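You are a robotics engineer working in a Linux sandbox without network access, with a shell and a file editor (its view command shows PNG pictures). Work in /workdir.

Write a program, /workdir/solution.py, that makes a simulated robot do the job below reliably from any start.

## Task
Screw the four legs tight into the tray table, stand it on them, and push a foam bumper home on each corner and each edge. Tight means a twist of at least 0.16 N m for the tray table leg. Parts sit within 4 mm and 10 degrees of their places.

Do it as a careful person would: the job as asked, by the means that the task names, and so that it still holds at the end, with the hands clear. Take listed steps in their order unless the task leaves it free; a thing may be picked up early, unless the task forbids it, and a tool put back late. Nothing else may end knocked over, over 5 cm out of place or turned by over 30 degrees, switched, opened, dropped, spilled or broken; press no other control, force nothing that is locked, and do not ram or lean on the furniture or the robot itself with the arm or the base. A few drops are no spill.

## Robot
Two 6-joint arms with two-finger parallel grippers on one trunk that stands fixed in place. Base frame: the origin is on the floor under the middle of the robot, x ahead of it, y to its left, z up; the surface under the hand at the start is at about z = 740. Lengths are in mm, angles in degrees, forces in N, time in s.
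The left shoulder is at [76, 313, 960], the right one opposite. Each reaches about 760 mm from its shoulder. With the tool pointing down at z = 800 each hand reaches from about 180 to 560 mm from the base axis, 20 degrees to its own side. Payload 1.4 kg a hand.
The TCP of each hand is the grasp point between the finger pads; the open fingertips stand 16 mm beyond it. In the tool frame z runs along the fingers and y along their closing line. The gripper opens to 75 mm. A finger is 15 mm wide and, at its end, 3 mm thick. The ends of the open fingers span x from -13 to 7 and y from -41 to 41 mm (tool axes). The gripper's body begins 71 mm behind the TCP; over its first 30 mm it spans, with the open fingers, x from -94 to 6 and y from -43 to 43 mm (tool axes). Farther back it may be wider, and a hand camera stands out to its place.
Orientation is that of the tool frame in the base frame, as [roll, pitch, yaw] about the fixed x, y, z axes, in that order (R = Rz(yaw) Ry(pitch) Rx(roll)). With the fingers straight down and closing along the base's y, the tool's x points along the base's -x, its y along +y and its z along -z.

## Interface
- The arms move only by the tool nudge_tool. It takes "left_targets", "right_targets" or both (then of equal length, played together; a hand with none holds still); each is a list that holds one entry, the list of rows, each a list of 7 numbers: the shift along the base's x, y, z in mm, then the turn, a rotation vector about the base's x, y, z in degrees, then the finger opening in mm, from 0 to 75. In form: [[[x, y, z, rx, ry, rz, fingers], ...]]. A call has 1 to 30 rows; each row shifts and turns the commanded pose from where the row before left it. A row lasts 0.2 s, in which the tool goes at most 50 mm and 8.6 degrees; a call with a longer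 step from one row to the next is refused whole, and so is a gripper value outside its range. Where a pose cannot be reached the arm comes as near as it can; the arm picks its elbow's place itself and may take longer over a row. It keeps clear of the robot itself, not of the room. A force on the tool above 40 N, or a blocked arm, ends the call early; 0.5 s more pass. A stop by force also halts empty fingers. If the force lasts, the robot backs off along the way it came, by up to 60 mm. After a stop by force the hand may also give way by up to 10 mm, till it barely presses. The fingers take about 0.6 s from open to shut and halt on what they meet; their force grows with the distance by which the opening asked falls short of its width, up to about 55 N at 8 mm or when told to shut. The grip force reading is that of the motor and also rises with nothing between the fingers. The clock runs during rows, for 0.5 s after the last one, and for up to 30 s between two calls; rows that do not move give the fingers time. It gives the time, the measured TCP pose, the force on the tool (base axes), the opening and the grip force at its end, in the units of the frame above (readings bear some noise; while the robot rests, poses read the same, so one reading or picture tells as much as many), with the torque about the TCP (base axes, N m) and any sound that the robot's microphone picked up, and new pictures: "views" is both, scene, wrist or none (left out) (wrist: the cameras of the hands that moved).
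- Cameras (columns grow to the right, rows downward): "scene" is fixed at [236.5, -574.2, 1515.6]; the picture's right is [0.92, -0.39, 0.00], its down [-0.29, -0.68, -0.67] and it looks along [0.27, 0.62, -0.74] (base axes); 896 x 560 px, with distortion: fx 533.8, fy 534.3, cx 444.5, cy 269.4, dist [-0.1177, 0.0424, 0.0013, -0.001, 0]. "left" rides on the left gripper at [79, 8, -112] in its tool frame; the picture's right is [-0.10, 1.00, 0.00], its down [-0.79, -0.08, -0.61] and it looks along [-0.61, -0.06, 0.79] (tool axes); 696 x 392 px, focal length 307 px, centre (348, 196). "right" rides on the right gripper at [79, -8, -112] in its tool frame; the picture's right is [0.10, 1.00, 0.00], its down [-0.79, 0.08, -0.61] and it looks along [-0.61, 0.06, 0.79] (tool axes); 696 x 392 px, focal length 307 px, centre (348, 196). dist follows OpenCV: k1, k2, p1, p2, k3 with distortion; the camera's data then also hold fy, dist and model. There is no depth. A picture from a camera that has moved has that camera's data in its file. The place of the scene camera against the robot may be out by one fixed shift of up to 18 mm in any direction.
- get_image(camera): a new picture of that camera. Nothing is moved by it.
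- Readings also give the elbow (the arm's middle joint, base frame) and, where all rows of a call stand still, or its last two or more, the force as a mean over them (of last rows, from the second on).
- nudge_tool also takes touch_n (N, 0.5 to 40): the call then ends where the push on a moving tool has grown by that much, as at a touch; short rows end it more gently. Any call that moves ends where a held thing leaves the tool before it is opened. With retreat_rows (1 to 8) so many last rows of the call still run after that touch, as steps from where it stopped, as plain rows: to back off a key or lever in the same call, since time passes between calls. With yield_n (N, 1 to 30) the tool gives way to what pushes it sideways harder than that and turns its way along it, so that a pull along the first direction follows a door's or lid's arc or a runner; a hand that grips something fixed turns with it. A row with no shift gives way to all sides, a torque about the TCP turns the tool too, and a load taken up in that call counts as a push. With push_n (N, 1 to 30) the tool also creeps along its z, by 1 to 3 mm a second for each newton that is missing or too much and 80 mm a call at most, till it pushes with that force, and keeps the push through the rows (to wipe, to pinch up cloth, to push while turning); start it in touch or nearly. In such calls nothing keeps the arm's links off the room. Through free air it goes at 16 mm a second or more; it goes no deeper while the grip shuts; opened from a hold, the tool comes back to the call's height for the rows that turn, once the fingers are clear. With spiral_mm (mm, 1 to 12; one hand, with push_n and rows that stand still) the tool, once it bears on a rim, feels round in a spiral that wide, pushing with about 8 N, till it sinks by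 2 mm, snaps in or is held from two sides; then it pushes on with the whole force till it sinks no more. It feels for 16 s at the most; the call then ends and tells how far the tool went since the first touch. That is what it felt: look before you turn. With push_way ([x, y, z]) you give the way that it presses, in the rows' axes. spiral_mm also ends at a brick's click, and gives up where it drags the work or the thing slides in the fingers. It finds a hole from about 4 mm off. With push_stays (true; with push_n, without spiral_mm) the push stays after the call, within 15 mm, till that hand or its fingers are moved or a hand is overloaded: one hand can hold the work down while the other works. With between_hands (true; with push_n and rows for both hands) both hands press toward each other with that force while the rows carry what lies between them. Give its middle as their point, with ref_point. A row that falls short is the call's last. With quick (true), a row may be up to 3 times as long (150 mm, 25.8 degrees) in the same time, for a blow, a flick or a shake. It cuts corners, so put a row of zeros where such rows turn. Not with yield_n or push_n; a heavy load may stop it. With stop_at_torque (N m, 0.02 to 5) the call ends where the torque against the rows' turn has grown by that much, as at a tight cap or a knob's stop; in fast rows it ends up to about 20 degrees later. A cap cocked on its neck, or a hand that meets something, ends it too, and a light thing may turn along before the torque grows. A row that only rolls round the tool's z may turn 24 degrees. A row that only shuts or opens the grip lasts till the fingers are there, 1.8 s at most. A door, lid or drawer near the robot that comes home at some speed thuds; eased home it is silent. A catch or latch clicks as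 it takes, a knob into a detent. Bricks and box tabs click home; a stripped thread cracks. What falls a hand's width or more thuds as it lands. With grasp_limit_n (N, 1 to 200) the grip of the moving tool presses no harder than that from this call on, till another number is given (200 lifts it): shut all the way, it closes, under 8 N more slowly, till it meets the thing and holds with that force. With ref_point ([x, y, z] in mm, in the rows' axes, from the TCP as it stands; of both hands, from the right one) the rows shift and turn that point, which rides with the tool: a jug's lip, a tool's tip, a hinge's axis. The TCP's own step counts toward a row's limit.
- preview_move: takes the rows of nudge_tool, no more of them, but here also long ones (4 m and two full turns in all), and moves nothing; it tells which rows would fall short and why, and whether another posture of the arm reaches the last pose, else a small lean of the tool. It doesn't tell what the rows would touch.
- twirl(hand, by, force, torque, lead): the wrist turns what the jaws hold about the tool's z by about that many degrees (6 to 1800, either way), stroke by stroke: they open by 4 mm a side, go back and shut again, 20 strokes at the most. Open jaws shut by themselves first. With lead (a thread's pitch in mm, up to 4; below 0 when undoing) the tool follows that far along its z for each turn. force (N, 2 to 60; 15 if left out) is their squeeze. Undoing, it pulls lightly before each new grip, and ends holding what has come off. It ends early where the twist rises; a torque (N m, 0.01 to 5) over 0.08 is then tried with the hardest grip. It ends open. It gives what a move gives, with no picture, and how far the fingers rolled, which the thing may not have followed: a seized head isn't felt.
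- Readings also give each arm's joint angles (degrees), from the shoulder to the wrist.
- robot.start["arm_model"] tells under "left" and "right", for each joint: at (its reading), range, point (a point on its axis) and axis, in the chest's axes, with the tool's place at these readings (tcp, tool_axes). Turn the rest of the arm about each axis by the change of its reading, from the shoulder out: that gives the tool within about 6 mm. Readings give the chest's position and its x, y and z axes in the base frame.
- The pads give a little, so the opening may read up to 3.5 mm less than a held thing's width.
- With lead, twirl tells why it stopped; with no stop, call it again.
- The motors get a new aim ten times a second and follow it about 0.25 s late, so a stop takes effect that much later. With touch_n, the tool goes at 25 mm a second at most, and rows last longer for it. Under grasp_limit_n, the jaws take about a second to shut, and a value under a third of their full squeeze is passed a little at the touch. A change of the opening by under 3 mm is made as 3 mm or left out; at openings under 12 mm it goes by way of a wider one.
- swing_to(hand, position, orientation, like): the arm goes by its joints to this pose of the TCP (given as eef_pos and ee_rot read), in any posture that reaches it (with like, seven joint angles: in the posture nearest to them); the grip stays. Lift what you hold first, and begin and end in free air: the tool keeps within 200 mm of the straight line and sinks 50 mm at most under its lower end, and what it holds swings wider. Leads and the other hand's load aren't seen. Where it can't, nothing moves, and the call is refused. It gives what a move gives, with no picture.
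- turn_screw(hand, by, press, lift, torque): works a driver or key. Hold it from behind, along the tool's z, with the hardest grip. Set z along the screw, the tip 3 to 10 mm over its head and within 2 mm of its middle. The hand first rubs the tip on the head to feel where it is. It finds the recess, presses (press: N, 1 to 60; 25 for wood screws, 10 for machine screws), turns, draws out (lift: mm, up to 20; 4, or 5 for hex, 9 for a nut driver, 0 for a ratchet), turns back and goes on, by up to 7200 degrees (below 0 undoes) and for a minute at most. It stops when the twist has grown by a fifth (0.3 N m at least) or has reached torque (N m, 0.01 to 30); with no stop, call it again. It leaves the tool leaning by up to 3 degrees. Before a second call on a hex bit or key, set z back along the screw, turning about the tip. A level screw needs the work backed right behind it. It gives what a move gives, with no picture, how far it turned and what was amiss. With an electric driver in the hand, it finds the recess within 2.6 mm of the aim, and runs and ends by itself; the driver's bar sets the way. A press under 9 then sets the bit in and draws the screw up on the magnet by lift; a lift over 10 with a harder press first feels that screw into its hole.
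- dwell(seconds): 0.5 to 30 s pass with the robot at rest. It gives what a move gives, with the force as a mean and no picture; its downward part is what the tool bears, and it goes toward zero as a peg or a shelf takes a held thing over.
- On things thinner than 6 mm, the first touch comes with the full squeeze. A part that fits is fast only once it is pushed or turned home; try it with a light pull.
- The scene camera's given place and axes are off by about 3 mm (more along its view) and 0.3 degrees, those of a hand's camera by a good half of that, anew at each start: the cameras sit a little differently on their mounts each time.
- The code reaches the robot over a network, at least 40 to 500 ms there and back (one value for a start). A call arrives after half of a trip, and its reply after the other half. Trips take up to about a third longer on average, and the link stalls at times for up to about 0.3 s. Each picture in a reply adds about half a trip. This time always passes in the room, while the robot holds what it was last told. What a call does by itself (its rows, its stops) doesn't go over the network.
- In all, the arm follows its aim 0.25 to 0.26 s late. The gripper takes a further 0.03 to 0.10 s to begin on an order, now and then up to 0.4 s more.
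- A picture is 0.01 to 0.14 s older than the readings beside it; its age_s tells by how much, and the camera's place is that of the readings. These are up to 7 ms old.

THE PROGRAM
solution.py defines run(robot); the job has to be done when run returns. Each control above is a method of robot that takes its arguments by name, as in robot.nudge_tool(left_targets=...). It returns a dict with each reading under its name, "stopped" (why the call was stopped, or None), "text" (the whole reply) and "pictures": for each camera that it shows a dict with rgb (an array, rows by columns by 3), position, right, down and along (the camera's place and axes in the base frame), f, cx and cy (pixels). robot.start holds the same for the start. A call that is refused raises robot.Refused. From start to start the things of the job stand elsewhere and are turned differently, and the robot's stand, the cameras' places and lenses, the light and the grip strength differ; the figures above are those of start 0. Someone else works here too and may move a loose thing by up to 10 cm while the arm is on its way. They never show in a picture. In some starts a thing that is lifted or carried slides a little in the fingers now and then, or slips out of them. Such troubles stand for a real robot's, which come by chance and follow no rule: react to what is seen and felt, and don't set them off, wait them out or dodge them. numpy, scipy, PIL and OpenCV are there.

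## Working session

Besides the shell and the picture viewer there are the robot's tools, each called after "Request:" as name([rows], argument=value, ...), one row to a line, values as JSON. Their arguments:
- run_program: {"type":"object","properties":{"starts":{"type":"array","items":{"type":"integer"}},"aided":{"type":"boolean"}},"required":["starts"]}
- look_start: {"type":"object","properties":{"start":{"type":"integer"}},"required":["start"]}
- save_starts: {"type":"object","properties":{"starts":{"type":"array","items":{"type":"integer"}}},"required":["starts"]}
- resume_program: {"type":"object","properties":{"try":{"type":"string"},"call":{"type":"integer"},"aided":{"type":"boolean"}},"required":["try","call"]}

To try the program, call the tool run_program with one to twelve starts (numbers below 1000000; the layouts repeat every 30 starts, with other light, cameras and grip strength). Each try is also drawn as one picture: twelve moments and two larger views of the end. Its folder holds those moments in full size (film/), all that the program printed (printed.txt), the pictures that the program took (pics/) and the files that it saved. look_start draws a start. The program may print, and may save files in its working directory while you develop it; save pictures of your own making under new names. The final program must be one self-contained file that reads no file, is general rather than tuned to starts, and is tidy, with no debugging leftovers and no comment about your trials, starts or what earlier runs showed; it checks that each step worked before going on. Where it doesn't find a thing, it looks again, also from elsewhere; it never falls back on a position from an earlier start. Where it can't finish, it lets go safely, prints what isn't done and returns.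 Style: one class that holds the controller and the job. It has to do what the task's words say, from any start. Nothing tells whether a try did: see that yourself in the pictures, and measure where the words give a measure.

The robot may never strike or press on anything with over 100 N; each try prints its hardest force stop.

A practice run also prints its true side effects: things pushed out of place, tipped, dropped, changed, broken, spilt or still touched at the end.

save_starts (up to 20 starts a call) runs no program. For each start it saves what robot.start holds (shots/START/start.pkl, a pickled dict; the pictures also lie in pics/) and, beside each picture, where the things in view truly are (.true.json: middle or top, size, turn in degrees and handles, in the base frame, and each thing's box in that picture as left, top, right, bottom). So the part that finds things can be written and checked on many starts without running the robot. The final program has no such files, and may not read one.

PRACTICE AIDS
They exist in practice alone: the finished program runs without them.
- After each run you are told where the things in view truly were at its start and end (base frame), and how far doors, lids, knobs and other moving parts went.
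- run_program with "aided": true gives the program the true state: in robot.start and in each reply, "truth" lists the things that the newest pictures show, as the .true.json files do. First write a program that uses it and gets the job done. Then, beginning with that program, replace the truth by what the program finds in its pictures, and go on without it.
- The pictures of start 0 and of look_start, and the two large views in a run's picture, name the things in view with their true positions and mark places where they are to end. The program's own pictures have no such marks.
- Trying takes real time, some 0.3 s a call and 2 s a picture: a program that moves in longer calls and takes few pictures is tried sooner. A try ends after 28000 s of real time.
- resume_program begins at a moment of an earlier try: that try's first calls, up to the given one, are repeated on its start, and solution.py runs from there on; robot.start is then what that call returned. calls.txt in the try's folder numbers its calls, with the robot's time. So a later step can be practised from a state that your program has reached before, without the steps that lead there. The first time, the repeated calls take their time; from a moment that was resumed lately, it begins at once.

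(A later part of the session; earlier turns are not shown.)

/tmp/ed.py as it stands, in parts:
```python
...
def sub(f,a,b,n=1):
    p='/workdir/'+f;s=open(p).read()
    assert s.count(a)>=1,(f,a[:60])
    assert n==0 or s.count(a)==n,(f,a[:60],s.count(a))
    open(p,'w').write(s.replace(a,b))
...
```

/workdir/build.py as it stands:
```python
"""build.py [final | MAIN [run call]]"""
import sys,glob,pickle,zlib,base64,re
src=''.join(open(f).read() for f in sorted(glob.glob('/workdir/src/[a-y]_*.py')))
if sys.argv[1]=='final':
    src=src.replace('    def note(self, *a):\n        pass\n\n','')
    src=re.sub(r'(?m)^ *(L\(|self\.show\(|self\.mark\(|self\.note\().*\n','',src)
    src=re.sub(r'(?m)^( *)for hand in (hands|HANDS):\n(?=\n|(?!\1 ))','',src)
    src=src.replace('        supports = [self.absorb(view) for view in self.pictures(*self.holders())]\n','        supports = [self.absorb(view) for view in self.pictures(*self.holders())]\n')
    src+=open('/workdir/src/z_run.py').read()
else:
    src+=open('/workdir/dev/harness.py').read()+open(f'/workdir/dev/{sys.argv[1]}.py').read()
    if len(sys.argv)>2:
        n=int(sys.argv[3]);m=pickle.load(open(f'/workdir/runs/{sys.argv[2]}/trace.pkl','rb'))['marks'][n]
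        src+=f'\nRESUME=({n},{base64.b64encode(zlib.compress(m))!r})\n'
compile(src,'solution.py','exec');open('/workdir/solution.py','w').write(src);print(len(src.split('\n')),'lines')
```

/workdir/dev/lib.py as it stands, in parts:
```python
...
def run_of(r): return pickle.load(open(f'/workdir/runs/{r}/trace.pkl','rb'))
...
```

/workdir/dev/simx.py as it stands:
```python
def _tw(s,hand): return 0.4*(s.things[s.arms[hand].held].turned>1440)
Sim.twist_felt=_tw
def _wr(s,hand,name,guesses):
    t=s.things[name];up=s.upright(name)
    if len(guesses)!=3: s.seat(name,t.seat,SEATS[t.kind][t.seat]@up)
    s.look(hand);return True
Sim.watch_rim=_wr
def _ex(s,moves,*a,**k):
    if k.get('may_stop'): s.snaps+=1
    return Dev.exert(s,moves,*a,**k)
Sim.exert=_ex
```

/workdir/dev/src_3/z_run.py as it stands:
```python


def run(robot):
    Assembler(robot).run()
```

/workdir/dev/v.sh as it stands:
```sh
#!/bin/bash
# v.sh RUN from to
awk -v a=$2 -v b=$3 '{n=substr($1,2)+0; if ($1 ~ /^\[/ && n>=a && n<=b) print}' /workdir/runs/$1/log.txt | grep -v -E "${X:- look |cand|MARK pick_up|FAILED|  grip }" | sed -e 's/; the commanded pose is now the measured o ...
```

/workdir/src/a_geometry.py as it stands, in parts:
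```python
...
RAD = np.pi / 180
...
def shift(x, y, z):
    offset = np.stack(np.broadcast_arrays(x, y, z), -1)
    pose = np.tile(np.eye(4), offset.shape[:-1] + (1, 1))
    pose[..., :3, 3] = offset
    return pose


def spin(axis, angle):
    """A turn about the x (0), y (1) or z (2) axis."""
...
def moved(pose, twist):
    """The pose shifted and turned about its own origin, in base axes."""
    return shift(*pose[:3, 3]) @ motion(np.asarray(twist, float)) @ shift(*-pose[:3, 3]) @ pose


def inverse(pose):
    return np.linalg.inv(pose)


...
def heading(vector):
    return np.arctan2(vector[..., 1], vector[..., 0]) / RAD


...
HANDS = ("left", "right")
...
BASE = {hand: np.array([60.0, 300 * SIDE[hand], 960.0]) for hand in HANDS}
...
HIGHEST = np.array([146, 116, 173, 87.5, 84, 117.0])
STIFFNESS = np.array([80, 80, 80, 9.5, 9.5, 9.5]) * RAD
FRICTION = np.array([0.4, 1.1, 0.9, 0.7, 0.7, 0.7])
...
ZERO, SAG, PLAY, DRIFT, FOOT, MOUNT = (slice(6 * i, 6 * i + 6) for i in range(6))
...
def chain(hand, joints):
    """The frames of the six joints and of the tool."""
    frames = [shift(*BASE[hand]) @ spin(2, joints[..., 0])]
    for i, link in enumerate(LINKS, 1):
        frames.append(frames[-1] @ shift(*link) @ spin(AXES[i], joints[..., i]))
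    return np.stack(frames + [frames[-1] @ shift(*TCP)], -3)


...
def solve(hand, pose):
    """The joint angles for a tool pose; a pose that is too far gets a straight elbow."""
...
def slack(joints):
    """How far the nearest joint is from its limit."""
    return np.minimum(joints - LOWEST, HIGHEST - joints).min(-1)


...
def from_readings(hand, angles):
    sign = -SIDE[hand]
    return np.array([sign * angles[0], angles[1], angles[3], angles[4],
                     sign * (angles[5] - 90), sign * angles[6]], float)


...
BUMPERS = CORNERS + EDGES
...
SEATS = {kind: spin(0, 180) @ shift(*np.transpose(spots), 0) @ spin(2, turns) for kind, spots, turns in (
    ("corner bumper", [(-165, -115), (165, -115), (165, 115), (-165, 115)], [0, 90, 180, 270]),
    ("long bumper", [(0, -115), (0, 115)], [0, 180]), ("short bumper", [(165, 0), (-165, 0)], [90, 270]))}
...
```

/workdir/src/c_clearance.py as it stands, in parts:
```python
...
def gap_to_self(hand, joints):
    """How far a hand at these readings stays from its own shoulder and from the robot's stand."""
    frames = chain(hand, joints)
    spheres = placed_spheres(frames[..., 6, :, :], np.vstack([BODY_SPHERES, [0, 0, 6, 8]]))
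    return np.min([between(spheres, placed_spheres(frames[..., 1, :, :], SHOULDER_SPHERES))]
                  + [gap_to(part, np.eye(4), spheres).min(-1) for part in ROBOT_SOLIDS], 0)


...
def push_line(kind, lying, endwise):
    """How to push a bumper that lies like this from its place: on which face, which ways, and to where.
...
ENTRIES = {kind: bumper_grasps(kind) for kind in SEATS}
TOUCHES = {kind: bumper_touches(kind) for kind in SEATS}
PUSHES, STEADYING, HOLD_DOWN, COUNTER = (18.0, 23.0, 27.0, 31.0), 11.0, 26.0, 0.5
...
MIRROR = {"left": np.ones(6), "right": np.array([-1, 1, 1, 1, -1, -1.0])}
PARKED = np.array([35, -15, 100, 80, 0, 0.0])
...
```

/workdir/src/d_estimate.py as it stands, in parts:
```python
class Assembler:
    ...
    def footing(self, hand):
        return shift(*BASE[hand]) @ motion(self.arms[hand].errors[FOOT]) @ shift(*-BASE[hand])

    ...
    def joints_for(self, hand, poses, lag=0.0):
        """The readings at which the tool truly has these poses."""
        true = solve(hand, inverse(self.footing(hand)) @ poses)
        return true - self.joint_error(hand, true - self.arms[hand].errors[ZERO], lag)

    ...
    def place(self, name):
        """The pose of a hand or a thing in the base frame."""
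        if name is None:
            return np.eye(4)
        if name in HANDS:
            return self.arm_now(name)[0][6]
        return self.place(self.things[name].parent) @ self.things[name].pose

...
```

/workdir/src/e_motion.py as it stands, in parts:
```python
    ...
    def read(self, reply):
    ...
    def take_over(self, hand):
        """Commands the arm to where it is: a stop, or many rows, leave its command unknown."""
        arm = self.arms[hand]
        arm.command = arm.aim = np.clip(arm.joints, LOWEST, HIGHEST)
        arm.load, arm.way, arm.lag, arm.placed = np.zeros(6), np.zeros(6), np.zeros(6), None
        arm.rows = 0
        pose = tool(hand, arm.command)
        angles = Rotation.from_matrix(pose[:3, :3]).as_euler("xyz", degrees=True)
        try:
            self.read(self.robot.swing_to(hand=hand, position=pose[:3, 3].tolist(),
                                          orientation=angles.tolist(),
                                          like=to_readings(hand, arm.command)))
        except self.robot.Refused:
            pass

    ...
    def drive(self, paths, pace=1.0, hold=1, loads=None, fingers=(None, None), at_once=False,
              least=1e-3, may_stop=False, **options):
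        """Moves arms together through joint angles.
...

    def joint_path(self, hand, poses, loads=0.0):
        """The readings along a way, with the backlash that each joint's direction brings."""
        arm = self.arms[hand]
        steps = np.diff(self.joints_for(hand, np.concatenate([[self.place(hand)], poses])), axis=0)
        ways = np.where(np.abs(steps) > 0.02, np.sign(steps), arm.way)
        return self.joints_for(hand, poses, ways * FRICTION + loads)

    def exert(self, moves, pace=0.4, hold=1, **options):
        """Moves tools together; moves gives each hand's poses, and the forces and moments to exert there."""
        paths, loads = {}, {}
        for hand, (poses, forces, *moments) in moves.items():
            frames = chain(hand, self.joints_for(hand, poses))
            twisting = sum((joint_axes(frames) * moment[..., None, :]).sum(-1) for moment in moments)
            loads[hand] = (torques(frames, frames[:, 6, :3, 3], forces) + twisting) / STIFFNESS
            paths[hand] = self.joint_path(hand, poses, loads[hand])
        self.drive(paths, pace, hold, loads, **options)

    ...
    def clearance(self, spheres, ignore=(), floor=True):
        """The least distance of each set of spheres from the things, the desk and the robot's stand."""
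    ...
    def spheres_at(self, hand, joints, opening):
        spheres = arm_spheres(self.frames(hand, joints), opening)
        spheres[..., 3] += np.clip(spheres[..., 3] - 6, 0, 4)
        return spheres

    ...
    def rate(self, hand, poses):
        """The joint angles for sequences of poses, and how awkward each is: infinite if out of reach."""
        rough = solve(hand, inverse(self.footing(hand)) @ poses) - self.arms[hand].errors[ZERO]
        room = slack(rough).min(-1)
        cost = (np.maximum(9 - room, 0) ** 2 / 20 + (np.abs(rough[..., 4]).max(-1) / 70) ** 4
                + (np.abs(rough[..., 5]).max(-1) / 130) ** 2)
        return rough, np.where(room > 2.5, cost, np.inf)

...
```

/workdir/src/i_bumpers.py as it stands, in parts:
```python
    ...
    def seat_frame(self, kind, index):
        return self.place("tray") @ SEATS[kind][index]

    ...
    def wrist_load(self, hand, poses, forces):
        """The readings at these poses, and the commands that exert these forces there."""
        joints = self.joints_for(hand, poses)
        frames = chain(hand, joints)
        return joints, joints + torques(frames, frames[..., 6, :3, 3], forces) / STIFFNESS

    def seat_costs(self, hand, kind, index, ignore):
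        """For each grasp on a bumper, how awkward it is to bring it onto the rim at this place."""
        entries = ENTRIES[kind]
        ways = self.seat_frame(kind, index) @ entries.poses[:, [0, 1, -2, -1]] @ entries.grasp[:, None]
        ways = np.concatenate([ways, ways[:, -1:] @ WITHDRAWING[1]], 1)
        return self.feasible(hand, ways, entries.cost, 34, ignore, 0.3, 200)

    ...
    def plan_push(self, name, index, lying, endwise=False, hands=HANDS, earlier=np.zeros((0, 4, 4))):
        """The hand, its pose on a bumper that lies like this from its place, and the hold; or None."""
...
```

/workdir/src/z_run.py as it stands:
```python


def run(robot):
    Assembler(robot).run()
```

```bash
cd /workdir; python3 - <<'E'
exec(open('/workdir/dev/ed.py').read())
sub('src/e_motion.py','''        arm = self.arms[hand]
        steps = np.diff(self.joints_for(hand, np.concatenate([[self.place(hand)], poses])), axis=0)
''','''        arm, poses = self.arms[hand], self.within_reach(hand, poses)
        steps = np.diff(self.joints_for(hand, np.concatenate([[self.place(hand)], poses])), axis=0)
''')
sub('src/e_motion.py','''    def joint_path(self, hand, poses, loads=0.0):''','''    def within_reach(self, hand, poses):
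        """The poses, leaned about the fingers as far as it takes to keep the elbow and the wrist off their limits."""
        leans, spots = np.arange(0, 20.0), shift(*poses[:, :3, 3].T)
        outward = spots @ spin(2, heading(poses[:, :3, 3] - BASE[hand]))
        options = outward @ spin(1, -leans)[:, None] @ inverse(outward) @ poses
        joints = self.joints_for(hand, options)
        excess = np.maximum(BENT - joints[..., 2], 0) + np.maximum(joints[..., 3] - HIGHEST[3] + 1, 0)
        return options[np.argmin(excess + leans[:, None] / 4, 0), np.arange(len(poses))]

    def joint_path(self, hand, poses, loads=0.0):''')
sub('src/e_motion.py','''                + (np.abs(rough[..., 5]).max(-1) / 130) ** 2)''','''                + (np.abs(rough[..., 5]).max(-1) / 130) ** 2 + (np.maximum(60 - rough[..., 2].min(-1), 0) / 12) ** 2)''')
sub('src/a_geometry.py','''STIFFNESS = np''','''BENT = 28.0
STIFFNESS = np''')
sub('src/e_motion.py','''            frames = chain(hand, self.joints_for(hand, poses))
            twisting''','''            frames = chain(hand, self.joints_for(hand, self.within_reach(hand, poses)))
            twisting''')
E
cat > dev/m_map.py <<'E'
def main(a):
    import sys
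    global L
    L0=L; L=lambda *x,**k:None
    for n in BUMPERS:
        a.things[n].seat=None;a.things[n].parent=None;a.things[n].pose=shift(2000,0,0)
    a.things['leaflet'].pose=shift(2000,0,0)
    for h in HANDS: a.arms[h].held=None
    z=a.place('tray')[2,3]
    for x in eval(os.environ.get('XS','(335,350,365,380)')):
      for y in eval(os.environ.get('YS','(-120,-80,-40,0,60,120)')):
        a.things['tray'].pose=shift(x,y,z)@spin(2,90+float(os.environ.get('T',0)))@spin(0,180)
        out=[]
        for kind in SEATS:
            name=[n for n in BUMPERS if a.things[n].kind==kind][0]
            for index in sorted(range(len(SEATS[kind])),key=lambda i:(-round(a.seat_frame(kind,i)[0,3]/10),-a.seat_frame(kind,i)[1,3])):
                best='  --  '
                opts=[]
                for hand in HANDS:
                    c=a.seat_costs(hand,kind,index,[name])
                    opts+=[(c[i],hand,i) for i in np.argsort(c)[:3] if np.isfinite(c[i])]
                if opts: best='  pp  '
                for c,hand,i in sorted(opts)[:2]:
                    e=ENTRIES[kind]
                    way=a.seat_frame(kind,index)@e.poses[i][[0,1,-1]]@e.grasp[i]
                    p=a.plan_push(name,index,e.poses[i][-1],hands=[hand],earlier=way)
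                    if p: best=f'{hand[0]}{c:2.0f}/{p.cost:2.0f}';break
                out.append(best)
        print(x,f'{y:4}',' '.join(out),flush=True)
E
cat dev/lib.py | head -20; (XS='(335,350)' python3 dev/sim.py m_map 054_start16:512 > /tmp/m1.txt 2>&1 &  XS='(365,380)' python3 dev/sim.py m_map 054_start16:512 > /tmp/m2.txt 2>&1; wait); cat /tmp/m1.txt /tmp/m2.txt | cut -c1-150
```

```text
import sys,pickle,json,time,glob,os
os.chdir('/tmp')
src=''.join(open(f).read() for f in sorted(glob.glob('/workdir/src/[a-y]_*.py')))+open('/workdir/dev/harness.py').read()
exec(src)
os.chdir('/workdir')
def L(*a): 
    if VERB: print(*a)
VERB=False
def run_of(r): return pickle.load(open(f'/workdir/runs/{r}/trace.pkl','rb'))
def with_pics(r,d):
    files=sorted(glob.glob(f'/workdir/runs/{r}/pics/*_*.png'),key=lambda f:int(os.path.basename(f).split('_')[0]))
    byhand={h:[f for f in files if f.endswith(h+'.png') and not os.path.basename(f).startswith('000')] for h in HANDS+('scene',)}
    for c in d['calls'][::-1]:
        for h,p in c['pictures'].items():
            if byhand[h]: p['file']=byhand[h].pop()
    return d
def rgb_of(p): return cv2.imread(p['file'])[...,::-1].copy()
class Replay:
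    class Refused(Exception): pass
    def __init__(s,r):
335 -120 l 2/ 2 r 2/ 2 l 2/ 2 r 2/ 6 r 2/ 2 r 2/ 2 l 2/ 1 r 2/ 2
335  -80 l 2/ 2 r 2/ 2 l 2/ 2   pp     pp   r 2/ 2 l 2/ 1 r 2/ 2
335  -40 l 2/ 2 r 2/ 2 l 2/ 5 r 2/ 8 r 2/ 2   pp   l 2/ 1 r 2/ 2
335    0 l 2/ 2 r 2/ 2   pp     pp   l 3/ 2   pp   l 2/ 2 r 2/ 2
335   60 l 2/ 2 r 2/ 2 l 2/ 8 r 2/ 3 l 3/ 3   pp   l 2/ 2 r 2/ 1
335  120 l 2/ 2 r 2/ 2 l 2/ 3 r 2/ 1 l 2/ 2 l 2/ 3 l 2/ 2 r 2/ 1
350 -120 l 2/ 2 r 2/ 2 l 2/ 2 r 2/ 2 r 2/ 2   pp   l 2/ 1 r 2/ 2
350  -80 l 2/ 2 r 2/ 2 l 2/ 2 r 2/ 3   pp     pp   l 2/ 1 r 2/ 2
350  -40 l 2/ 2 r 2/ 2 l 2/ 5 r 2/ 6   pp     pp   l 2/ 2 r 2/ 2
350    0 l 2/ 2 r 2/ 2 l 2/ 7 r 2/ 7   pp     pp   l 2/ 2 r 2/ 2
350   60 l 2/ 2 r 2/ 2 l 2/ 4 r 2/ 3 l 3/ 2   pp   l 2/ 2 r 2/ 1
350  120 l 2/ 2 r 2/ 2 l 2/ 2 r 2/ 1 l 2/ 2   pp   l 2/ 2 r 2/ 1
== 054_start16:512 calls 0 pics 0 t 0 cpu 90
365 -120 l 2/ 2 r 2/ 2 l 2/ 2 r 2/ 2 r 2/ 3 r 2/ 2 l 2/ 2 r 2/ 2
365  -80 l 2/ 2 r 2/ 2 l 2/ 2 r 2/ 2   pp     pp   l 2/ 1 r 2/ 2
365  -40 l 2/ 2 r 2/ 2 l 2/ 5 r 2/ 4 r 3/ 3   pp   l 2/ 2 r 2/ 2
365    0 l 2/ 2 r 2/ 2 l 2/ 5 r 2/ 5 l 3/ 3   pp   l 2/ 2 r 2/ 2
365   60 l 2/ 2 r 2/ 2 l 2/ 3 r 2/ 3 l 3/ 3   pp   l 2/ 2 r 2/ 1
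365  120 l 2/ 2 r 2/ 2 l 2/ 2 r 2/ 1 l 2/ 3   pp   l 2/ 2 r 2/ 1
380 -120 l 2/ 2 r 2/ 2 l 2/ 2 r 2/ 2 r 3/ 3   pp   l 2/ 2 r 2/ 2
380  -80 l 2/ 2 r 2/ 2 l 2/ 2 r 2/ 2 r 3/ 3   pp   l 2/ 1 r 2/ 2
380  -40 l 2/ 2 r 2/ 2 l 2/ 4 r 2/ 6 r 3/ 3   pp   l 2/ 2 r 2/ 2
380    0 l 2/ 2 r 2/ 2 l 2/ 4 r 2/ 4 r 3/ 3   pp   l 2/ 2 r 2/ 2
380   60 l 2/ 2 r 2/ 2 l 2/ 3 r 2/ 3 l 3/ 3   pp   l 2/ 2 r 2/ 2
380  120 l 2/ 2 r 2/ 2 l 2/ 2 r 2/ 1 l 3/ 3   pp   l 2/ 2 r 2/ 2
== 054_start16:512 calls 0 pics 0 t 0 cpu 91
```

```bash
cd /workdir; cat > dev/m_x.py <<'E'
def main(a):
    np.set_printoptions(precision=1,suppress=True,linewidth=200)
    name='corner bumper 4';kind='corner bumper';index=3;hand='right'
    print(a.place('tray')[:3,3],heading(a.place('tray')[:3,0]),a.footing(hand)[:3,3],a.arms[hand].errors[ZERO])
    e=ENTRIES[kind]
    for lying in (e.poses[0][-1],e.poses[-1][-1],np.eye(4)):
        seat,line=a.seat_frame(kind,index),push_line(kind,lying,False)
        touches, overhangs, costs = TOUCHES[kind]
        slants=np.tan(np.maximum(overhangs - 12, 0) * RAD)
        pushes = line.share * PUSHES[1] * ((seat @ line.goal)[:3, :3] @ line.inward - np.outer(slants, Z))
        ways = seat @ np.array([lying @ shift(*up * Z - 8 * line.inward) for up in (35, 0)] + [line.goal]) @ touches[:, None]
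        joints, commands = a.wrist_load(hand, ways[:, -1], pushes)
        J=a.joints_for(hand,ways)
        ok1=np.isfinite(a.rate(hand,ways)[1]); ok2=slack(commands)>-8; g=gap_to_self(hand,J).min(1); gc=gap_to_self(hand,commands)
        cl=a.clearance(a.spheres_at(hand,J,28),[name]).min(1)
        print(lying[:2,3],len(ways),ok1.sum(),(ok1&ok2).sum(),'self',np.sort(g[ok1&ok2])[-5:],'cmd',np.sort(gc[ok1&ok2])[-3:],'clear',np.sort(cl[ok1&ok2])[-3:])
        i=np.argmax(np.where(ok1&ok2,g,-99)); print(J[i],ways[i,:,:3,3],gap_to_self(hand,J[i]),cl[i],gc[i])
E
python3 dev/sim.py m_x 054_start16:512
```

```text
[346.6 -84.8 883.7] 88.48372013223371 [44.3  0.3 -7.3] [-0.7  0.1  0.3  6.7 -1.6 -0.8]
[-29.  -2.] 140 73 73 self [-0.4  2.1  2.6  3.3  5.2] cmd [ 94.2  98.9 101.2] clear [11.4 11.7 12. ]
[[  8.2 -12.1 132.7  72.6 -13.4 -37. ]
 [  8.2  -8.7 138.6  63.3 -13.4 -37. ]
 [  8.9  -0.7 131.4  62.4 -13.7 -36.3]] [[ 174.2 -270.3  922.4]
 [ 174.6 -270.3  887.4]
 [ 209.4 -263.6  887.7]] [22.4  5.2 27. ] 7.648625720588454 101.15575822442202
[ -2. -29.] 140 79 77 self [19.2 19.5 19.8 21.7 23.2] cmd [ 94.2  98.9 101.2] clear [14.6 14.8 14.8]
[[ -3.2  -9.5 128.8  71.7 -14.4 -49.8]
 [ -3.2  -6.4 134.8  62.7 -14.4 -49.8]
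 [  6.7  -5.4 133.5  59.9 -17.3 -39.9]] [[ 205.  -293.7  922.6]
 [ 205.4 -293.8  887.6]
 [ 213.9 -259.3  887.6]] [52.4 27.6 23.2] 11.366669645162037 98.89839998637763
[0. 0.] 140 77 77 self [18.4 19.1 19.2 21.7 24. ] cmd [ 94.2  98.9 101.2] clear [13.8 14.6 14.8]
[[  7.6  -5.4 127.1  71.6 -13.2 -37.6]
 [  7.6  -2.  132.7  62.7 -13.2 -37.6]
 [  8.9  -0.7 131.4  62.4 -13.7 -36.3]] [[ 203.3 -269.1  922.7]
 [ 203.6 -269.1  887.7]
 [ 209.4 -263.6  887.7]] [39.3 24.  27. ] 14.58192465336537 101.15575822442202
== 054_start16:512 calls 0 pics 0 t 0 cpu 0
```

```bash
cd /workdir; tail -22 runs/054_start12/printed.txt | cut -c1-200 | head -5; W=170 X='MARK|grip' dev/v.sh 054_start12 596 612 | head -30; sed -n '/def ground/,$p' src/d_estimate.py | head -150
```

```text
next_step: the leg 1 or the tray is not where it was
next_step: a move was stopped: the arm didn't follow
next_step: a move was stopped: stopped in row 14 (left hand): the held thing left the tool; the commanded pose is now the measured one
next_step: a move was stopped: stopped in row 3 (left hand): the arm was blocked (arm near the robot's body); the commanded pose is now the measured one
next_step: the corner bumper 4 didn't go onto the rim
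[597 1654] look left innov 1.7 0.47 le1:31/0.35/0.32
[597 1654] cand long bumper 2 0.62 -16 [441.3 -64.8 761.5] [-0. 0. 1.] [ 0.9 -0.4 0. ] 177/0.59 35/0.00
[597 1654] cand long bumper 2 0.61 -97 [480.8 -92.1 761.4] [0. 0. 1.] [-1. 0. 0.] 153/0.11 21/0.33 18/0.00
[597 1654] cand long bumper 2 0.6 -100 [449.4 -64.8 761.4] [-0. -0. -1.] [ 0.9 -0.3 -0. ] 233/0.22 37/0.00
[597 1654] search long bumper 2 False
[599 1659] look right innov 1.3 0.3 sh1:117/0.71/0.57
[599 1659] cand long bumper 2 0.64 834 [ 484.9 -232.4 763.1] [-0. -0. 1.] [-0. 1. 0.] 735/0.78 110/0.92 99/1.00 64/0.81
[599 1659] cand long bumper 2 0.6 948 [ 484.7 -232.5 767.5] [-0. -0. -1.] [-0. 1. -0.] 821/0.82 164/0.63 95/1.00 177/0.58
[599 1659] cand long bumper 2 0.56 902 [ 487.1 -224.1 761.9] [0. 0. 1.] [ 0. -1. 0.] 684/0.85 117/0.85 101/0.87 141/0.78
[599 1659] search long bumper 2 True [ 484.7 -232.5 767.5] [-0. -0. -1.] -180.0
[601 1665] look right innov 1.6 0.4 lo2:401/0.50/0.48 co1:244/0.67/0.48
[603 1670] look right innov 1.0 0.28 
[603 1670] cand long bumper 2 0.65 1125 [ 480.2 -230.7 763.7] [-0. 0. 1.] [-0. 1. -0.] 762/0.82 276/0.81 106/0.93 91/1.00 64/0.81
[603 1670] cand long bumper 2 0.63 1118 [ 478.9 -230.7 764.7] [-0. 0. 1.] [-0. 1. -0.] 788/0.80 276/0.81 104/0.90 89/1.00 82/0.82
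[603 1670] cand long bumper 2 0.58 951 [ 486. -222.1 762.2] [ 0. -0. 1.] [ 0. -1. -0.] 677/0.84 118/0.85 138/0.68 104/0.88 132/0.77
[603 1670] search long bumper 2 True [ 480.2 -230.7 763.7] [-0. 0. 1.] 0.0
[605 1678] look right innov 1.7 0.27 bod:976/0.37/0.28
[607 1682] look right innov 2.0 0.24 
[607 1682] cand short bumper 2 0.71 -20 [683.4 493.8 758.9] [0. 0. 1.] [-0.8 0.6 0. ] 90/0.32
[607 1682] cand short bumper 2 0.71 -13 [678.5 498.8 758.6] [0. 0. 1.] [ 0.8 -0.6 -0. ] 87/0.36
[607 1682] cand short bumper 2 0.71 -22 [691.8 527.9 759.1] [0. 0. 1.] [ 0.8 -0.6 -0. ] 90/0.29
[607 1682] search short bumper 2 False
[609 1686] look right innov 0.5 0.14 
[609 1686] cand short bumper 2 0.83 23 [699.2 494.6 759.5] [-0. -0. 1.] [-0.9 0.4 -0. ] 105/0.55 151/0.51
[609 1686] cand short bumper 2 0.83 -66 [691.4 527.5 758.3] [0. 0. 1.] [ 0.8 -0.6 -0. ] 91/0.29 113/0.20
[609 1686] cand short bumper 2 0.83 14 [709.8 517.3 759.9] [-0. -0. 1.] [-0.9 0.4 -0. ] 107/0.53 148/0.51
[609 1686] search short bumper 2 False
[611 1692] look right innov 1.3 0.32 lo2:458/0.89/0.52
[611 1692] cand short bumper 2 0.83 23 [699.1 494.8 759.5] [-0. -0. 1.] [-0.9 0.4 -0. ] 105/0.55 150/0.51
[611 1692] cand short bumper 2 0.83 14 [709.2 516.7 759.8] [-0. -0. 1.] [-0.9 0.4 -0. ] 106/0.53 147/0.51
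    def ground(self, points, but=None):
        """The height of the desk, the board or the flat tray under each point."""
        local = carry(inverse(self.place("board")), points)
        level = np.where((np.abs(local[..., :2]) < BOARD_HALF).all(-1), BOARD_TOP, DESK)
        if "tray" in self.things and but != "tray" and abs(self.place("tray")[2, 2]) > 0.99:
            local, top = carry(inverse(self.place("tray")), points), self.place("tray")[2, 3] + TRAY_HALF[2]
            level = np.where((np.abs(local[..., :2]) < TRAY_HALF[:2] - 2).all(-1)
                             & (points[..., 2] > top - 8), top, level)
        return level

    def lowest(self, name):
        """The point of a thing, with what is fixed to it, that is nearest to the ground; its height."""
        points = np.concatenate([carry(self.place(part), SHAPES[self.things[part].kind].samples[:, 0])
                                 for part in [name] + self.riders(name)])
        heights = points[:, 2] - self.ground(points, name)
        return points[np.argmin(heights)], heights.min()

    def touches_ground(self, name, spread=0.4):
        point, height = self.lowest(name)
        if abs(height) < 12:
            self.constrain(name, None, shift(*point), -height * np.r_[Z, 0, 0, 0],
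                           [np.inf, np.inf, spread, np.inf, np.inf, np.inf])

    def stands_upright(self, name):
        """The thing rests on the ground with its z axis upward or downward."""
        pose = self.place(name)
        self.constrain(name, None, shift(*pose[:3, 3]),
                       np.r_[0, 0, 0, aligning(pose[:3, 2] * np.sign(pose[2, 2]), Z)],
                       [np.inf, np.inf, np.inf, 0.15, 0.15, np.inf])
        self.touches_ground(name, 0.25)

    # ------------------------------------------------------------------------------------ seeing

    def view_of(self, hand, picture):
        arm = self.arms[hand]
        rgb = picture["rgb"].astype(np.float32)
        colours = classify(rgb, arm.reference)
        colours[gripper_mask(hand, arm.width, colours.shape)] = HIDDEN
        shades = np.dstack([rgb[..., 0] - rgb[..., 1], rgb[..., 2] - rgb[..., 1], 0.35 * rgb[..., 1]])
        return SimpleNamespace(hand=hand, joints=arm.joints, lag=arm.lag, colours=colours,
                               shades=shades, light=rgb[..., 1].copy(), focal=arm.focal, centre=arm.centre,
                               spheres=self.spheres_now(OTHER[hand]))

    def cast(self, view, pixels):
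        """What each pixel should show: the thing's name, the colour and the depth."""
        camera = self.camera(view.hand)
        directions = rays(view, camera, pixels)
        depths = np.full(len(pixels), np.inf)
        names, colours = np.full(len(pixels), "", object), np.full(len(pixels), PLAIN)
        for name, thing in self.things.items():
            eye = inverse(self.drawn(name)) @ camera
            local = rays(view, eye, pixels)
            for piece in SHAPES[thing.kind].pieces:
                if piece.planes is not None and self.is_known(name):
                    depth = entry_depth(piece, eye[:3, 3], local)
                    nearer = depth < depths
                    depths[nearer], names[nearer], colours[nearer] = depth[nearer], name, piece.colour
        offsets = view.spheres[:, :3] - camera[:3, 3]
        along = unit(directions) @ offsets.T
        covered = ((length(offsets) ** 2 - along ** 2 < (view.spheres[:, 3] + 6) ** 2) & (along > 0)
                   & (along < (depths * length(directions))[:, None])).any(1)
        names[covered], colours[covered] = "", HIDDEN
        return names, colours, depths

    def outlines(self, view, names):
        """The parts of the things' outlines that nothing hides and that stand out in colour."""
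        camera = self.camera(view.hand)
        whole = {name: silhouette(view, camera, SHAPES[self.things[name].kind], self.drawn(name))
                 for name in names}
        probes = [project(view, camera, carry(self.drawn(name), points))[:, None]
                  + normals[:, None] * np.array([[-1.5], [1.5], [4.0]])
                  for name, (points, normals, _, _) in whole.items()]
        if not probes:
            return {}
        shown, colours, _ = (found.reshape(-1, 3) for found in
                             self.cast(view, np.concatenate(probes).reshape(-1, 2)))
        outlines, first = {}, 0
        for name, parts in whole.items():
            rows, colour = slice(first, first + len(parts[0])), parts[2]
            first = rows.stop
            keep = ((shown[rows, 0] == name) & (colours[rows, 0] == colour)
                    & BORDERS[colour[:, None], colours[rows, 1:]].all(1))
            if keep.sum() > 2:
                outlines[name] = [part[keep] for part in (*parts, colours[rows, 1])]
        if "tray" in outlines:
            # A side of the slab that lies in shade doesn't look like wood, which then ends at the nearer edge.
            points, beyond, eye = outlines["tray"][0], outlines["tray"][4], inverse(self.place("tray")) @ camera
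            shaded = (np.isin(colours_at(view, project(view, eye, points * [1, 1, 0])), (PLAIN, DARK))
                      & (points[:, 2] * eye[2, 3] < 0) & (beyond == BLUE))
            points[shaded, 2] = 4.5 * np.sign(eye[2, 3])
        return outlines

    def fit(self, view, names):
        """Updates the filter with these things' outlines; tells how well each was borne out."""
        arm, total, widest = self.arms[view.hand], np.zeros(len(self.cov)), np.inf
        for share in (1, 0.6, 0.35, 0.2, 0.1, 0, 0):
            if share and widest < 3.5:
                continue
            if widest > 5:
                outlines = self.outlines(view, names)
            camera, camera_twist = self.camera(view.hand), self.twist(view.hand)
            camera_twist[:, arm.block][:, MOUNT] = adjoint(camera)
            information, pull = np.zeros_like(self.cov), np.zeros_like(total)
            support, widest = {}, 0
            for name, (points, normals, colours, spans, beyond) in outlines.items():
                world = carry(self.drawn(name), points)
                pixels, depth = project(view, camera, world), (world - camera[:3, 3]) @ camera[:3, 2]
                slope = np.c_[view.focal * normals, -((pixels - view.centre) * normals).sum(1)]
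                slope = slope @ camera[:3, :3].T / np.maximum(depth, 10)[:, None]
                rows = np.c_[slope, np.cross(world, slope) * RAD]
                relative = self.twist(name) - camera_twist
                spread = np.sqrt(np.abs((rows @ (relative @ self.cov @ relative.T) * rows).sum(1)))
                reach = 2.6 + share * np.minimum(2.5 * spread, 36)
                distance, found = find_edges(view, pixels, normals, colours, beyond, reach)
                weights = (found * spans / (1 + spans.sum() / 400) / 12
                           / (0.12 + ((reach - 2.6) / 3) ** 2) / (1 + (3.5 * distance / reach) ** 2))
                weights *= 0.03 if name == "leaflet" and len(names) > 1 else 1
                information += relative.T @ (rows.T * weights @ rows) @ relative
                pull += relative.T @ (rows.T @ (weights * distance))
                support[name] = agreement(normals, spans, found & (np.abs(distance) < 1.6))
                widest = max(widest, reach.max())
            system = np.eye(len(total)) + self.cov @ information
            step = np.linalg.solve(system, self.cov @ (pull + information @ total)) - total
            self.correct(step)
            total += step
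        self.cov = np.linalg.solve(system, self.cov)
        self.cov = (self.cov + self.cov.T) / 2
        return support

    def revisit(self, views, names):
        """Fits things in earlier views."""
        now = {hand: (arm.joints, arm.lag) for hand, arm in self.arms.items()}
        supports = []
        for view in views:
            self.set_joints(view.hand, view.joints, view.lag)
            supports.append(self.fit(view, names))
        for hand in HANDS:
            self.set_joints(hand, *now[hand])
        return supports

    def unexplained(self, view):
        """The view with what known things account for blanked, its camera, and their depths."""
        arm, (rows, columns) = self.arms[view.hand], view.colours.shape
        now = arm.joints, arm.lag
        arm.joints, arm.lag, arm.placed = view.joints, view.lag, None
        pixels = np.stack(grid(np.arange(1.5, rows, 4), np.arange(1.5, columns, 4))[::-1], -1)
        names, expected, depths = (found.reshape(-1, columns // 4) for found in self.cast(view, pixels))
        camera = self.camera(view.hand)
        (arm.joints, arm.lag), arm.placed = now, None
```

View /workdir/runs/054_start12/film/10_1607s.png

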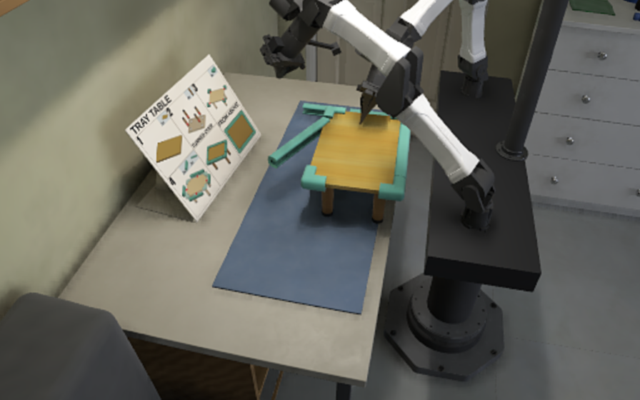

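```bash
cd /workdir; sed -n '/def unexplained/,$p' src/d_estimate.py | tail -n +10; python3 - <<'E'
exec(open('/workdir/dev/lib.py').read())
d=run_of('054_start12')
for c in d['calls']:
    if c['n'] in (560,570,585,605,640):
        print(c['n'],[(t['name'][:22],np.round(t.get('middle',t.get('top'))).tolist()) for t in c.get('truth',[]) if 'edge' in t['name'] or 'tray' in t['name'][-5:]])
E
```

```text
        def covering(mask):
            return ndimage.binary_dilation(mask).repeat(4, 0).repeat(4, 1)[:rows, :columns]

        colours = view.colours.copy()
        if self.is_known("tray") and self.is_known("leaflet"):
            colours[(colours == WOOD) & ~covering((names == "tray") | (names == "leaflet"))] = LEG_WOOD
        for colour in (FOAM, LEG_WOOD, DARK):
            colours[covering(expected == colour) & (colours == colour)] = HIDDEN
        if "leaflet" not in self.things:
            colours[covering(names == "tray")] = PLAIN
        colours[covering(expected == HIDDEN)] = HIDDEN
        colours[covering(names == "leaflet") & (colours == FOAM)] = PLAIN
        depths = np.where(names == "board", 9999, np.minimum(depths, 9999)).astype(np.float32)
        return SimpleNamespace(colours=colours, depths=depths, camera=camera, light=view.light,
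                               focal=view.focal, centre=view.centre)

    def is_known(self, name):
        thing = self.things.get(name)
        return bool(thing) and not thing.lost and (thing.parent != "tray" or self.is_known("tray"))

    def is_standing(self):
        return self.is_known("tray") and self.place("tray")[2, 2] < -0.98

    def levels(self):
        """The heights on which a loose thing may lie."""
        if self.is_known("tray"):
            return [BOARD_TOP, self.place("tray")[2, 3] + TRAY_HALF[2]]
        return [BOARD_TOP]

    def appearance(self, name):
        """A thing's kind, as it looks with the bumpers that are on it."""
        kind, fitted = SHAPES[name.rstrip(" 1234")], [part for part in self.riders(name) if part in BUMPERS]
        if not fitted:
            return kind
        spheres = self.spheres_of(fitted, name)
        bare = kind.probes[(length(kind.probes[:, None] - spheres[:, :3]) - spheres[:, 3]).min(1) > 3]
        foam = [carry(self.things[part].pose, SHAPES[self.things[part].kind].probes[:8]) for part in fitted]
        probes = np.concatenate([bare, *foam])
        order = self.random.permutation(len(probes))
        return SimpleNamespace(**{**vars(kind), "probes": probes[order],
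                                  "probe_colours": np.where(order < len(bare), WOOD, FOAM)})

    def first_guesses(self, name, kind, views):
        """Groups of poses from which the search for a thing sets out."""
        yaws = {"board": [0], "leaflet": [-30, -15, 0, 15, 30]}.get(name, np.arange(0, 360, 15))
        rests, groups = kind.rests, []
        if name == "tray":
            rests = rests if self.done.issuperset(LEGS) else rests[:1]
        if self.riders(name):
            yaws = heading(self.place(name)[:3, 0]) + np.arange(-60, 61, 12)
        for level in self.levels():
            for rest in rests:
                spots = seeds(views, kind, level + rest[2, 3])
                if level > BOARD_TOP:
                    local = carry(inverse(self.place("tray")), spots)
                    spots = spots[(np.abs(local[:, :2]) < TRAY_HALF[:2]).all(1)]
                turns = spin(2, [0] if name in LEGS and abs(rest[2, 2]) > 0.9 else yaws)
                groups.append((shift(*spots.T)[:, None] @ turns @ shift(0, 0, -rest[2, 3]) @ rest).reshape(-1, 4, 4))
        groups = groups if name == "tray" else [np.concatenate(groups)]
        if name in BUMPERS and self.is_standing():
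            kind = self.things[name].kind
            groups += [self.seat_frame(kind, index) @ bumper_stops(kind) for index in self.free_seats(kind)]
        return [group for group in groups if len(group)]

    def suppose(self, name, pose, spread, views):
        """Takes a thing to be at a pose where the views suggest it, lying as such things can."""
        self.put(name, pose, spread + [1, 1, 0.4, 0.15, 0.15, 0] if name != "board" else (15, 20, 0, 0, 0, 2))
        thing = self.things[name]
        for index in self.free_seats(thing.kind) if name in BUMPERS and self.is_standing() else ():
            lying = self.lying(name, index)
            if abs(lying[2, 3]) < 9 and length(lying[:2, 3]) < 48 and lying[1, 1] > 0.9:
                self.lay_on_rim(name, index, lying)
                return
        if name in EDGES:
            thing.pose, thing.is_clear = slot_turned_right(views, pose, SHAPES[thing.kind].solids[0].half[0]), False
        elif name in LEGS and abs(pose[2, 2]) > 0.9:
            self.stands_upright(name)
        elif name in LEGS:
            self.loosen(name, (0, 0, 8, 0, 0, 0), pose)

    def search(self, name, views):
        """Looks for a thing among what the views show and no known thing accounts for."""
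        kind, parts = self.appearance(name), [name] + self.riders(name)
        if name in self.things:
            self.things[name].lost = True
        blanked = [self.unexplained(view) for view in views]
        spread = np.array([min(kind.spacing / 2, 10)] * 2 + [0, 0, 0, 2 if name == "board" else 6])
        if kind.spacing < 20:
            spread[2:5] = (2.5, 4, 4) if name in LEGS else (1, 1, 1)
        candidates = [candidate for group in self.first_guesses(name, kind, blanked)
                      for candidate in zip(*best_matches(blanked, kind, group, spread, self.random))
                      if candidate[1] > {"board": 0.1, "tray": 0.2}.get(name, 0.4)]
        before, best, most = self.snapshot(), None, 40
        for pose, score in sorted(candidates, key=lambda candidate: -candidate[1])[:7]:
            self.suppose(name, pose, spread, blanked)
            nearest = [views[i] for i in np.argsort([-match([view], kind, pose)[0] for view in blanked])]
            self.revisit(nearest[:3], parts)
            if name in PARTS and self.things[name].parent is None:
                self.touches_ground(name)
            supports = [found for support in self.revisit(nearest, parts) for found in support.values()]
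            evidence = sum(found.pixels * (found.share + found.worst - 0.8) for found in supports)
            self.note(name, score, evidence, supports)
            if evidence > most:
                best, most = self.snapshot(), evidence
            self.restore(before)
        if best:
            self.restore(best)
        return bool(best)

    def note(self, *a):
        pass

    def absorb(self, view):
        """Brings the estimate up to date with a new view, allowing for things that have moved."""
        self.views = [earlier for earlier in self.views[-9:] if earlier is not view] + [view]
        names = [name for name in ["board"] + PARTS if self.is_known(name)]
        before = self.snapshot()
        support = self.fit(view, names)
        doubtful = [name for name, found in support.items()
                    if name != "board" and name not in self.done and found.pixels > 40 and found.worst < 0.45]
        doubtful += ["tray"] * self.is_refuted("tray", support)
        failed = []
        for _ in range(2 if doubtful else 0):
            self.restore(before)
            for name in set(doubtful) - set(failed):
                free = self.things[name].seat is None
                self.loosen(name, (7, 7, 2, 2, 2, 5) if free else (2, 2, 2, 1, 1, 1))
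            second = self.fit(view, [name for name in names if name not in failed])
            support.update(second)
            if failed:
                break
            failed = [name for name in doubtful if name not in second or second[name].worst < 0.55]
            if not failed:
                break
        for name in set(doubtful) - set(failed):
            if self.things[name].parent is None:
                self.touches_ground(name)
        for name in failed:
            is_free = self.things[name].parent is None and all(arm.held != name for arm in self.arms.values())
            self.things[name].lost = is_free and self.is_refuted(name, support)
        return support

    def is_refuted(self, name, support):
        """Whether a view speaks against a thing, with the bumpers on it, being where it is believed."""
        found = [support[part] for part in [name] + self.riders(name)
                 if part in support and (part == name or part in BUMPERS)]
        pixels = sum(part.pixels for part in found)
        least, share = (250, 0.4) if name == "tray" else (80, 0.5)
        return bool(pixels > least and sum(part.pixels * part.share for part in found) < share * pixels)AttributeError: 'NoneType' object has no attribute 'rint'

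The above exception was the direct cause of the following exception:

Traceback (most recent call last):
  File "<stdin>", line 5, in <module>
TypeError: loop of ufunc does not support argument 0 of type NoneType which has no callable rint method
```

```bash
cd /workdir; cat > dev/cmd.py <<'E'
exec(open('/workdir/dev/lib.py').read())
np.set_printoptions(precision=0,suppress=True,linewidth=200)
def commands(d):
    P={}
    for c in d['calls']:
        k=c['call'][1]
        if c['call'][0].startswith('swing'):
            p=shift(*k['position']);p[:3,:3]=Rotation.from_euler('xyz',k['orientation'],degrees=True).as_matrix();P[k['hand']]=p
        for h in HANDS:
            if h+'_targets' in k and h in P:
                for r in k[h+'_targets'][0]: P[h]=moved(P[h],np.array(r[:6]))
                if not c['stopped']: yield c,h,solve(h,P[h]),from_readings(h,c[h+'_joint angles'])
        if c['stopped']: P={}
if sys.argv[0].endswith('cmd.py'):
  for s in (0,1,2,3,4,5,7,8,9,12,16,25):
    for c,h,cmd,q in commands(run_of(f'054_start{s}')):
        if cmd[3]>82 and abs(cmd-q)[3]>3 or cmd[2]<40 and abs(cmd-q)[2:4].max()>4: print(s,c['n'],h[0],cmd,q-cmd,np.array(c[h+'_ft_force']),round(c[h+'_grip_width']))
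E
python3 dev/cmd.py | head -50
```

```text
2 443 r [ 30.  58.  36.  78. -12. -40.] [ 2.  1. -1. -9. -3.  0.] [ 6. 10.  2.] 29
2 444 r [ 30.  58.  36.  78. -12. -40.] [ 2.  1. -1. -9. -3.  0.] [6. 8. 1.] 29
2 445 r [ 33.  64.  28.  83. -20. -33.] [-1. -1. -2. -8.  5. -7.] [ 5. -1.  2.] 29
2 446 r [ 33.  64.  28.  83. -20. -33.] [-1. -1. -2. -8.  5. -7.] [ 5. -1.  2.] 29
2 448 r [ 30.  63.  25.  86. -15. -42.] [ 0.  0. -1. -6. -0.  1.] [ 2.  3. -0.] 36
7 387 r [ 30.  57.  37.  77. -15. -42.] [ 2.  1. -1. -9. -3. -0.] [ 2.  7. -2.] 29
7 388 r [ 30.  57.  37.  77. -15. -42.] [ 2.  1. -1. -9. -3. -0.] [ 2.  7. -2.] 29
7 389 r [ 33.  63.  30.  81. -23. -36.] [ -1.  -2.   1. -10.   5.  -6.] [ 1. -5. -2.] 29
7 390 r [ 33.  63.  30.  81. -23. -36.] [ -1.  -2.   1. -10.   5.  -6.] [ 0. -4. -2.] 29
7 392 r [ 30.  67.  25.  86. -19. -44.] [  0.  -2.  -0. -10.   0.   0.] [-2. -1.  0.] 36
8 438 r [25. 47. 61. 82.  1. 23.] [-2. -2. -0. -8.  2.  0.] [-0. -6. -2.] 29
8 439 r [25. 47. 61. 82.  1. 23.] [-2. -2. -0. -8.  2.  0.] [-0. -6. -1.] 29
8 575 l [-22.  67.  25.  88.  16.  55.] [-3. -2. -1. -6.  3. -1.] [-1. -7.  4.] 29
8 576 l [-22.  67.  25.  88.  16.  55.] [-3. -1. -2. -5.  3. -1.] [-2. -6.  4.] 29
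8 578 l [-22.  65.  25.  88.  21.  56.] [-1.  2. -1. -4.  1. -1.] [ 3. -4.  0.] 36
9 388 l [-32.  58.  28.  84.   6.  49.] [ 0. -0. -1. -5. -1. -0.] [-4.  2. -2.] 54
9 389 l [-32.  58.  28.  84.   6.  49.] [ 0.  0. -2. -4. -1. -0.] [ 1. -1. -0.] 54
12 86 l [ -6.  85.  25.  68. -38.  98.] [-2. -6. 12. -3. -2. -1.] [-34.   2.  14.] 44
12 567 l [-24.  58.  28.  88.   5.  79.] [ -0.  -3.   4. -14.  -0.  -0.] [-6.  2. -4.] 36
12 699 l [-25.  57.  38.  87.  -3.  46.] [ -1.  -1.  -2. -11.   3.  -1.] [-2. -3.  4.] 21
12 700 l [-25.  57.  38.  87.  -3.  46.] [ -1.  -1.  -2. -11.   3.  -1.] [-2. -2.  4.] 21
12 701 l [-25.  70.  25.  86.   1.  47.] [ -0.  -7.   8. -17.  -5.   1.] [-25.  13.   8.] 21
12 706 l [-25.  67.  25.  76.  -5.  48.] [ 0. -3.  9. -7. -1.  0.] [-25.  12.  -3.] 21
16 455 r [ 25.  42.  62.  83. -27. -14.] [ 1. -2.  1. -4. -1.  0.] [-4. -2. -2.] 0
```

```bash
cd /workdir; cat dev/m_all.py; cat > dev/m_y.py <<'E'
def main(a):
    np.set_printoptions(precision=1,suppress=True,linewidth=200)
    for hand in HANDS:
        a.take_over(hand); a.arms[hand].opening=0.0
    for hand in HANDS:
        m=MIRROR[hand]
        for q in ([-10,20,80,70,0,0],[-10,45,50,60,0,78],[-10,45,35,70,0,78],[-10,45,25,86,0,78],[-10,45,40,86,0,78],[-10,55,28,87.4,5,78],[-10,55,45,50,0,78],[-10,70,35,30,0,98],[-10,75,25,30,-38,98],[-10,75,25,30,-38,98.1],[-10,20,80,70,0,0]):
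            q=np.array(q,float)*m
            try: a.drive({hand:q},0.7,2)
            except RuntimeError as e: print('E',e)
            r=a.reply
            print(hand,q,a.arms[hand].joints-a.arms[hand].command,r[hand+'_ft_force'],[l for l in r['text'].split('\n') if not l.startswith(('left','right','chest','truth','time'))])
        a.drive({hand:PARKED*m})
E
python3 build.py m_y
```

```text
def main(a):
    if RESUME: a.survey = lambda: None
    a.run()
2902 lines
```

Request:
run_program(starts=[12])

```text
start 12: the program ran to its end; ended at 73 s after 30 calls; force stops 0; side effects: none; picture: runs/055_start12/film.png
truly, at the start (base frame, mm): tray table top middle [460.0, 110.0, 760.0], turned -90.0 degrees; tray table leg middle [705.0, 117.0, 756.0], turned 165.0 degrees; tray table leg middle [622.0, 376.0, 761.0], turned 169.0 degrees; tray table leg middle [304.0, 143.0, 762.0], turned -170.0 degrees; tray table leg middle [424.0, 537.0, 760.0], turned -8.0 degrees; corner bumper middle [421.0, 344.0, 762.0], turned 45.0 degrees; corner bumper middle [421.0, 444.0, 762.0], turned 45.0 degrees; corner bumper middle [331.0, 344.0, 762.0], turned 45.0 degrees; corner bumper middle [331.0, 444.0, 762.0], turned 45.0 degrees; long edge bumper middle [460.0, -111.0, 762.0], turned 0.0 degrees; short edge bumper middle [380.0, -236.0, 762.0], turned 0.0 degrees; long edge bumper middle [460.0, -173.0, 762.0], turned 0.0 degrees; short edge bumper middle [540.0, -236.0, 762.0], turned 0.0 degrees; work board middle [460.0, 110.0, 743.0], turned -90.0 degrees
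truly, at the end (base frame, mm): tray table top middle [460.0, 110.0, 760.0], turned -90.0 degrees; tray table leg middle [705.0, 117.0, 756.0], turned 165.0 degrees; tray table leg middle [622.0, 376.0, 761.0], turned 169.0 degrees; tray table leg middle [304.0, 143.0, 762.0], turned -170.0 degrees; tray table leg middle [424.0, 537.0, 760.0], turned -8.0 degrees; corner bumper middle [421.0, 344.0, 762.0], turned 45.0 degrees; corner bumper middle [421.0, 444.0, 762.0], turned 45.0 degrees; corner bumper middle [331.0, 344.0, 762.0], turned 45.0 degrees; corner bumper middle [331.0, 444.0, 762.0], turned 45.0 degrees; long edge bumper middle [460.0, -111.0, 762.0], turned 0.0 degrees; short edge bumper middle [380.0, -236.0, 762.0], turned 0.0 degrees; long edge bumper middle [460.0, -173.0, 762.0], turned 0.0 degrees; short edge bumper middle [540.0, -236.0, 762.0], turned 0.0 degrees
0.3  0.4 -0.3] [-2.7, 0.0, -1.4] []
left [-10.  45.  50.  60.   0.  78.] [-0.1 -1.6  1.3  0.2  0.2 -0.3] [-4.3, 1.0, -1.7] []
left [-10.  45.  35.  70.   0.  78.] [ 0.2 -2.2  2.5 -1.8 -0.7  0.4] [-4.7, 0.1, -1.8] []
E a move was stopped: the arm didn't follow
left [-10.  45.  25.  86.   0.  78.] [ 0.   0.9 -0.3  0.1 -0.3  0.1] [-5.3, 0.1, -3.5] []
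left [-10.  45.  40.  86.   0.  78.] [ 0.2  1.6  0.2 -8.1 -0.4 -0.1] [4.1, -1.2, -0.6] []
E a move was stopped: the arm didn't follow
left [-10.   55.   28.   87.4   5.   78. ] [-0.1  1.   2.3  0.4 -0.3  0.1] [-5.1, 0.0, -2.7] []
left [-10.  55.  45.  50.   0.  78.] [ 0.2  1.5 -0.4  0.7  0.7  0.5] [5.6, -0.3, 0.9] []
left [-10.  70.  35.  30.   0.  98.] [ 0.3 -1.2  1.6 -0.9  0.7 -0.3] [-4.0, 0.1, -0.3] []
left [-10.  75.  25.  30. -38.  98.] [ 0.3 -1.2 11.  -1.8  0.9 -0.3] [-24.0, 5.4, -1.1] []
E a move was stopped: stopped in row 1 (left hand): the arm was blocked; the commanded pose is now the measured one
left [-10.   75.   25.   30.  -38.   98.1] [ 0.   1.8 -0.1  0.2 -0.  -0. ] [5.5, -1.6, -0.5] ['stops so far: 1', 'stopped in row 1 (left hand): the arm was blocked; the commanded pose is now the measured one']
left [-10.  20.  80.  70.   0.   0.] [-0.1  1.5 -0.3 -0.7 -0.5  0.5] [3.5, -0.8, 1.1] ['stops so far: 1']
right [10. 20. 80. 70. -0. -0.] [ 0.3 -1.   0.8  0.8  0.9  0.3] [-2.8, 0.4, -1.4] ['stops so far: 1']
right [ 10.  45.  50.  60.  -0. -78.] [ 0.3 -1.   0.3  1.1  0.8  0.6] [-3.1, -0.6, -1.3] ['stops so far: 1']
right [ 10.  45.  35.  70.  -0. -78.] [ 0.3  1.9 -0.9  0.5  0.8  0.6] [-1.3, -0.5, -1.6] ['stops so far: 1']
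right [ 10.  45.  25.  86.  -0. -78.] [-0.2  1.5  1.  -0.6  0.6  0.6] [0.2, 0.1, -0.3] ['stops so far: 1']
right [ 10.  45.  40.  86.  -0. -78.] [ 0.2  0.8 -1.   0.3  0.6  0.6] [2.2, 1.1, 1.5] ['stops so far: 1']
right [ 10.   55.   28.   87.4  -5.  -78. ] [-0.1 -1.7  1.9 -0.7  0.6  0.6] [-0.5, -0.3, 0.7] ['stops so far: 1']
right [ 10.  55.  45.  50.  -0. -78.] [ 0.2 -0.8 -0.9  0.2 -0.8  0.6] [0.1, -0.5, 0.5] ['stops so far: 1']
right [ 10.  70.  35.  30.  -0. -98.] [-0.1 -0.8 -1.1  1.2 -0.8  0.5] [0.0, 0.7, -0.5] ['stops so far: 1']
right [ 10.  75.  25.  30.  38. -98.] [ 0.2 -2.1  0.7  0.1 -0.7  0.6] [-0.6, -0.7, 1.6] ['stops so far: 1']
right [ 10.   75.   25.   30.   38.  -98.1] [-0.1 -1.1 -0.2  0.3 -0.7  0.6] [-4.8, -1.2, -0.3] ['stops so far: 1']
right [10. 20. 80. 70. -0. -0.] [-0.2  1.5 -0.9 -0.4  0.6 -0.5] [3.0, 0.5, -0.1] ['stops so far: 1']
calls 30 time 73.4 cpu 1 wall 45
```

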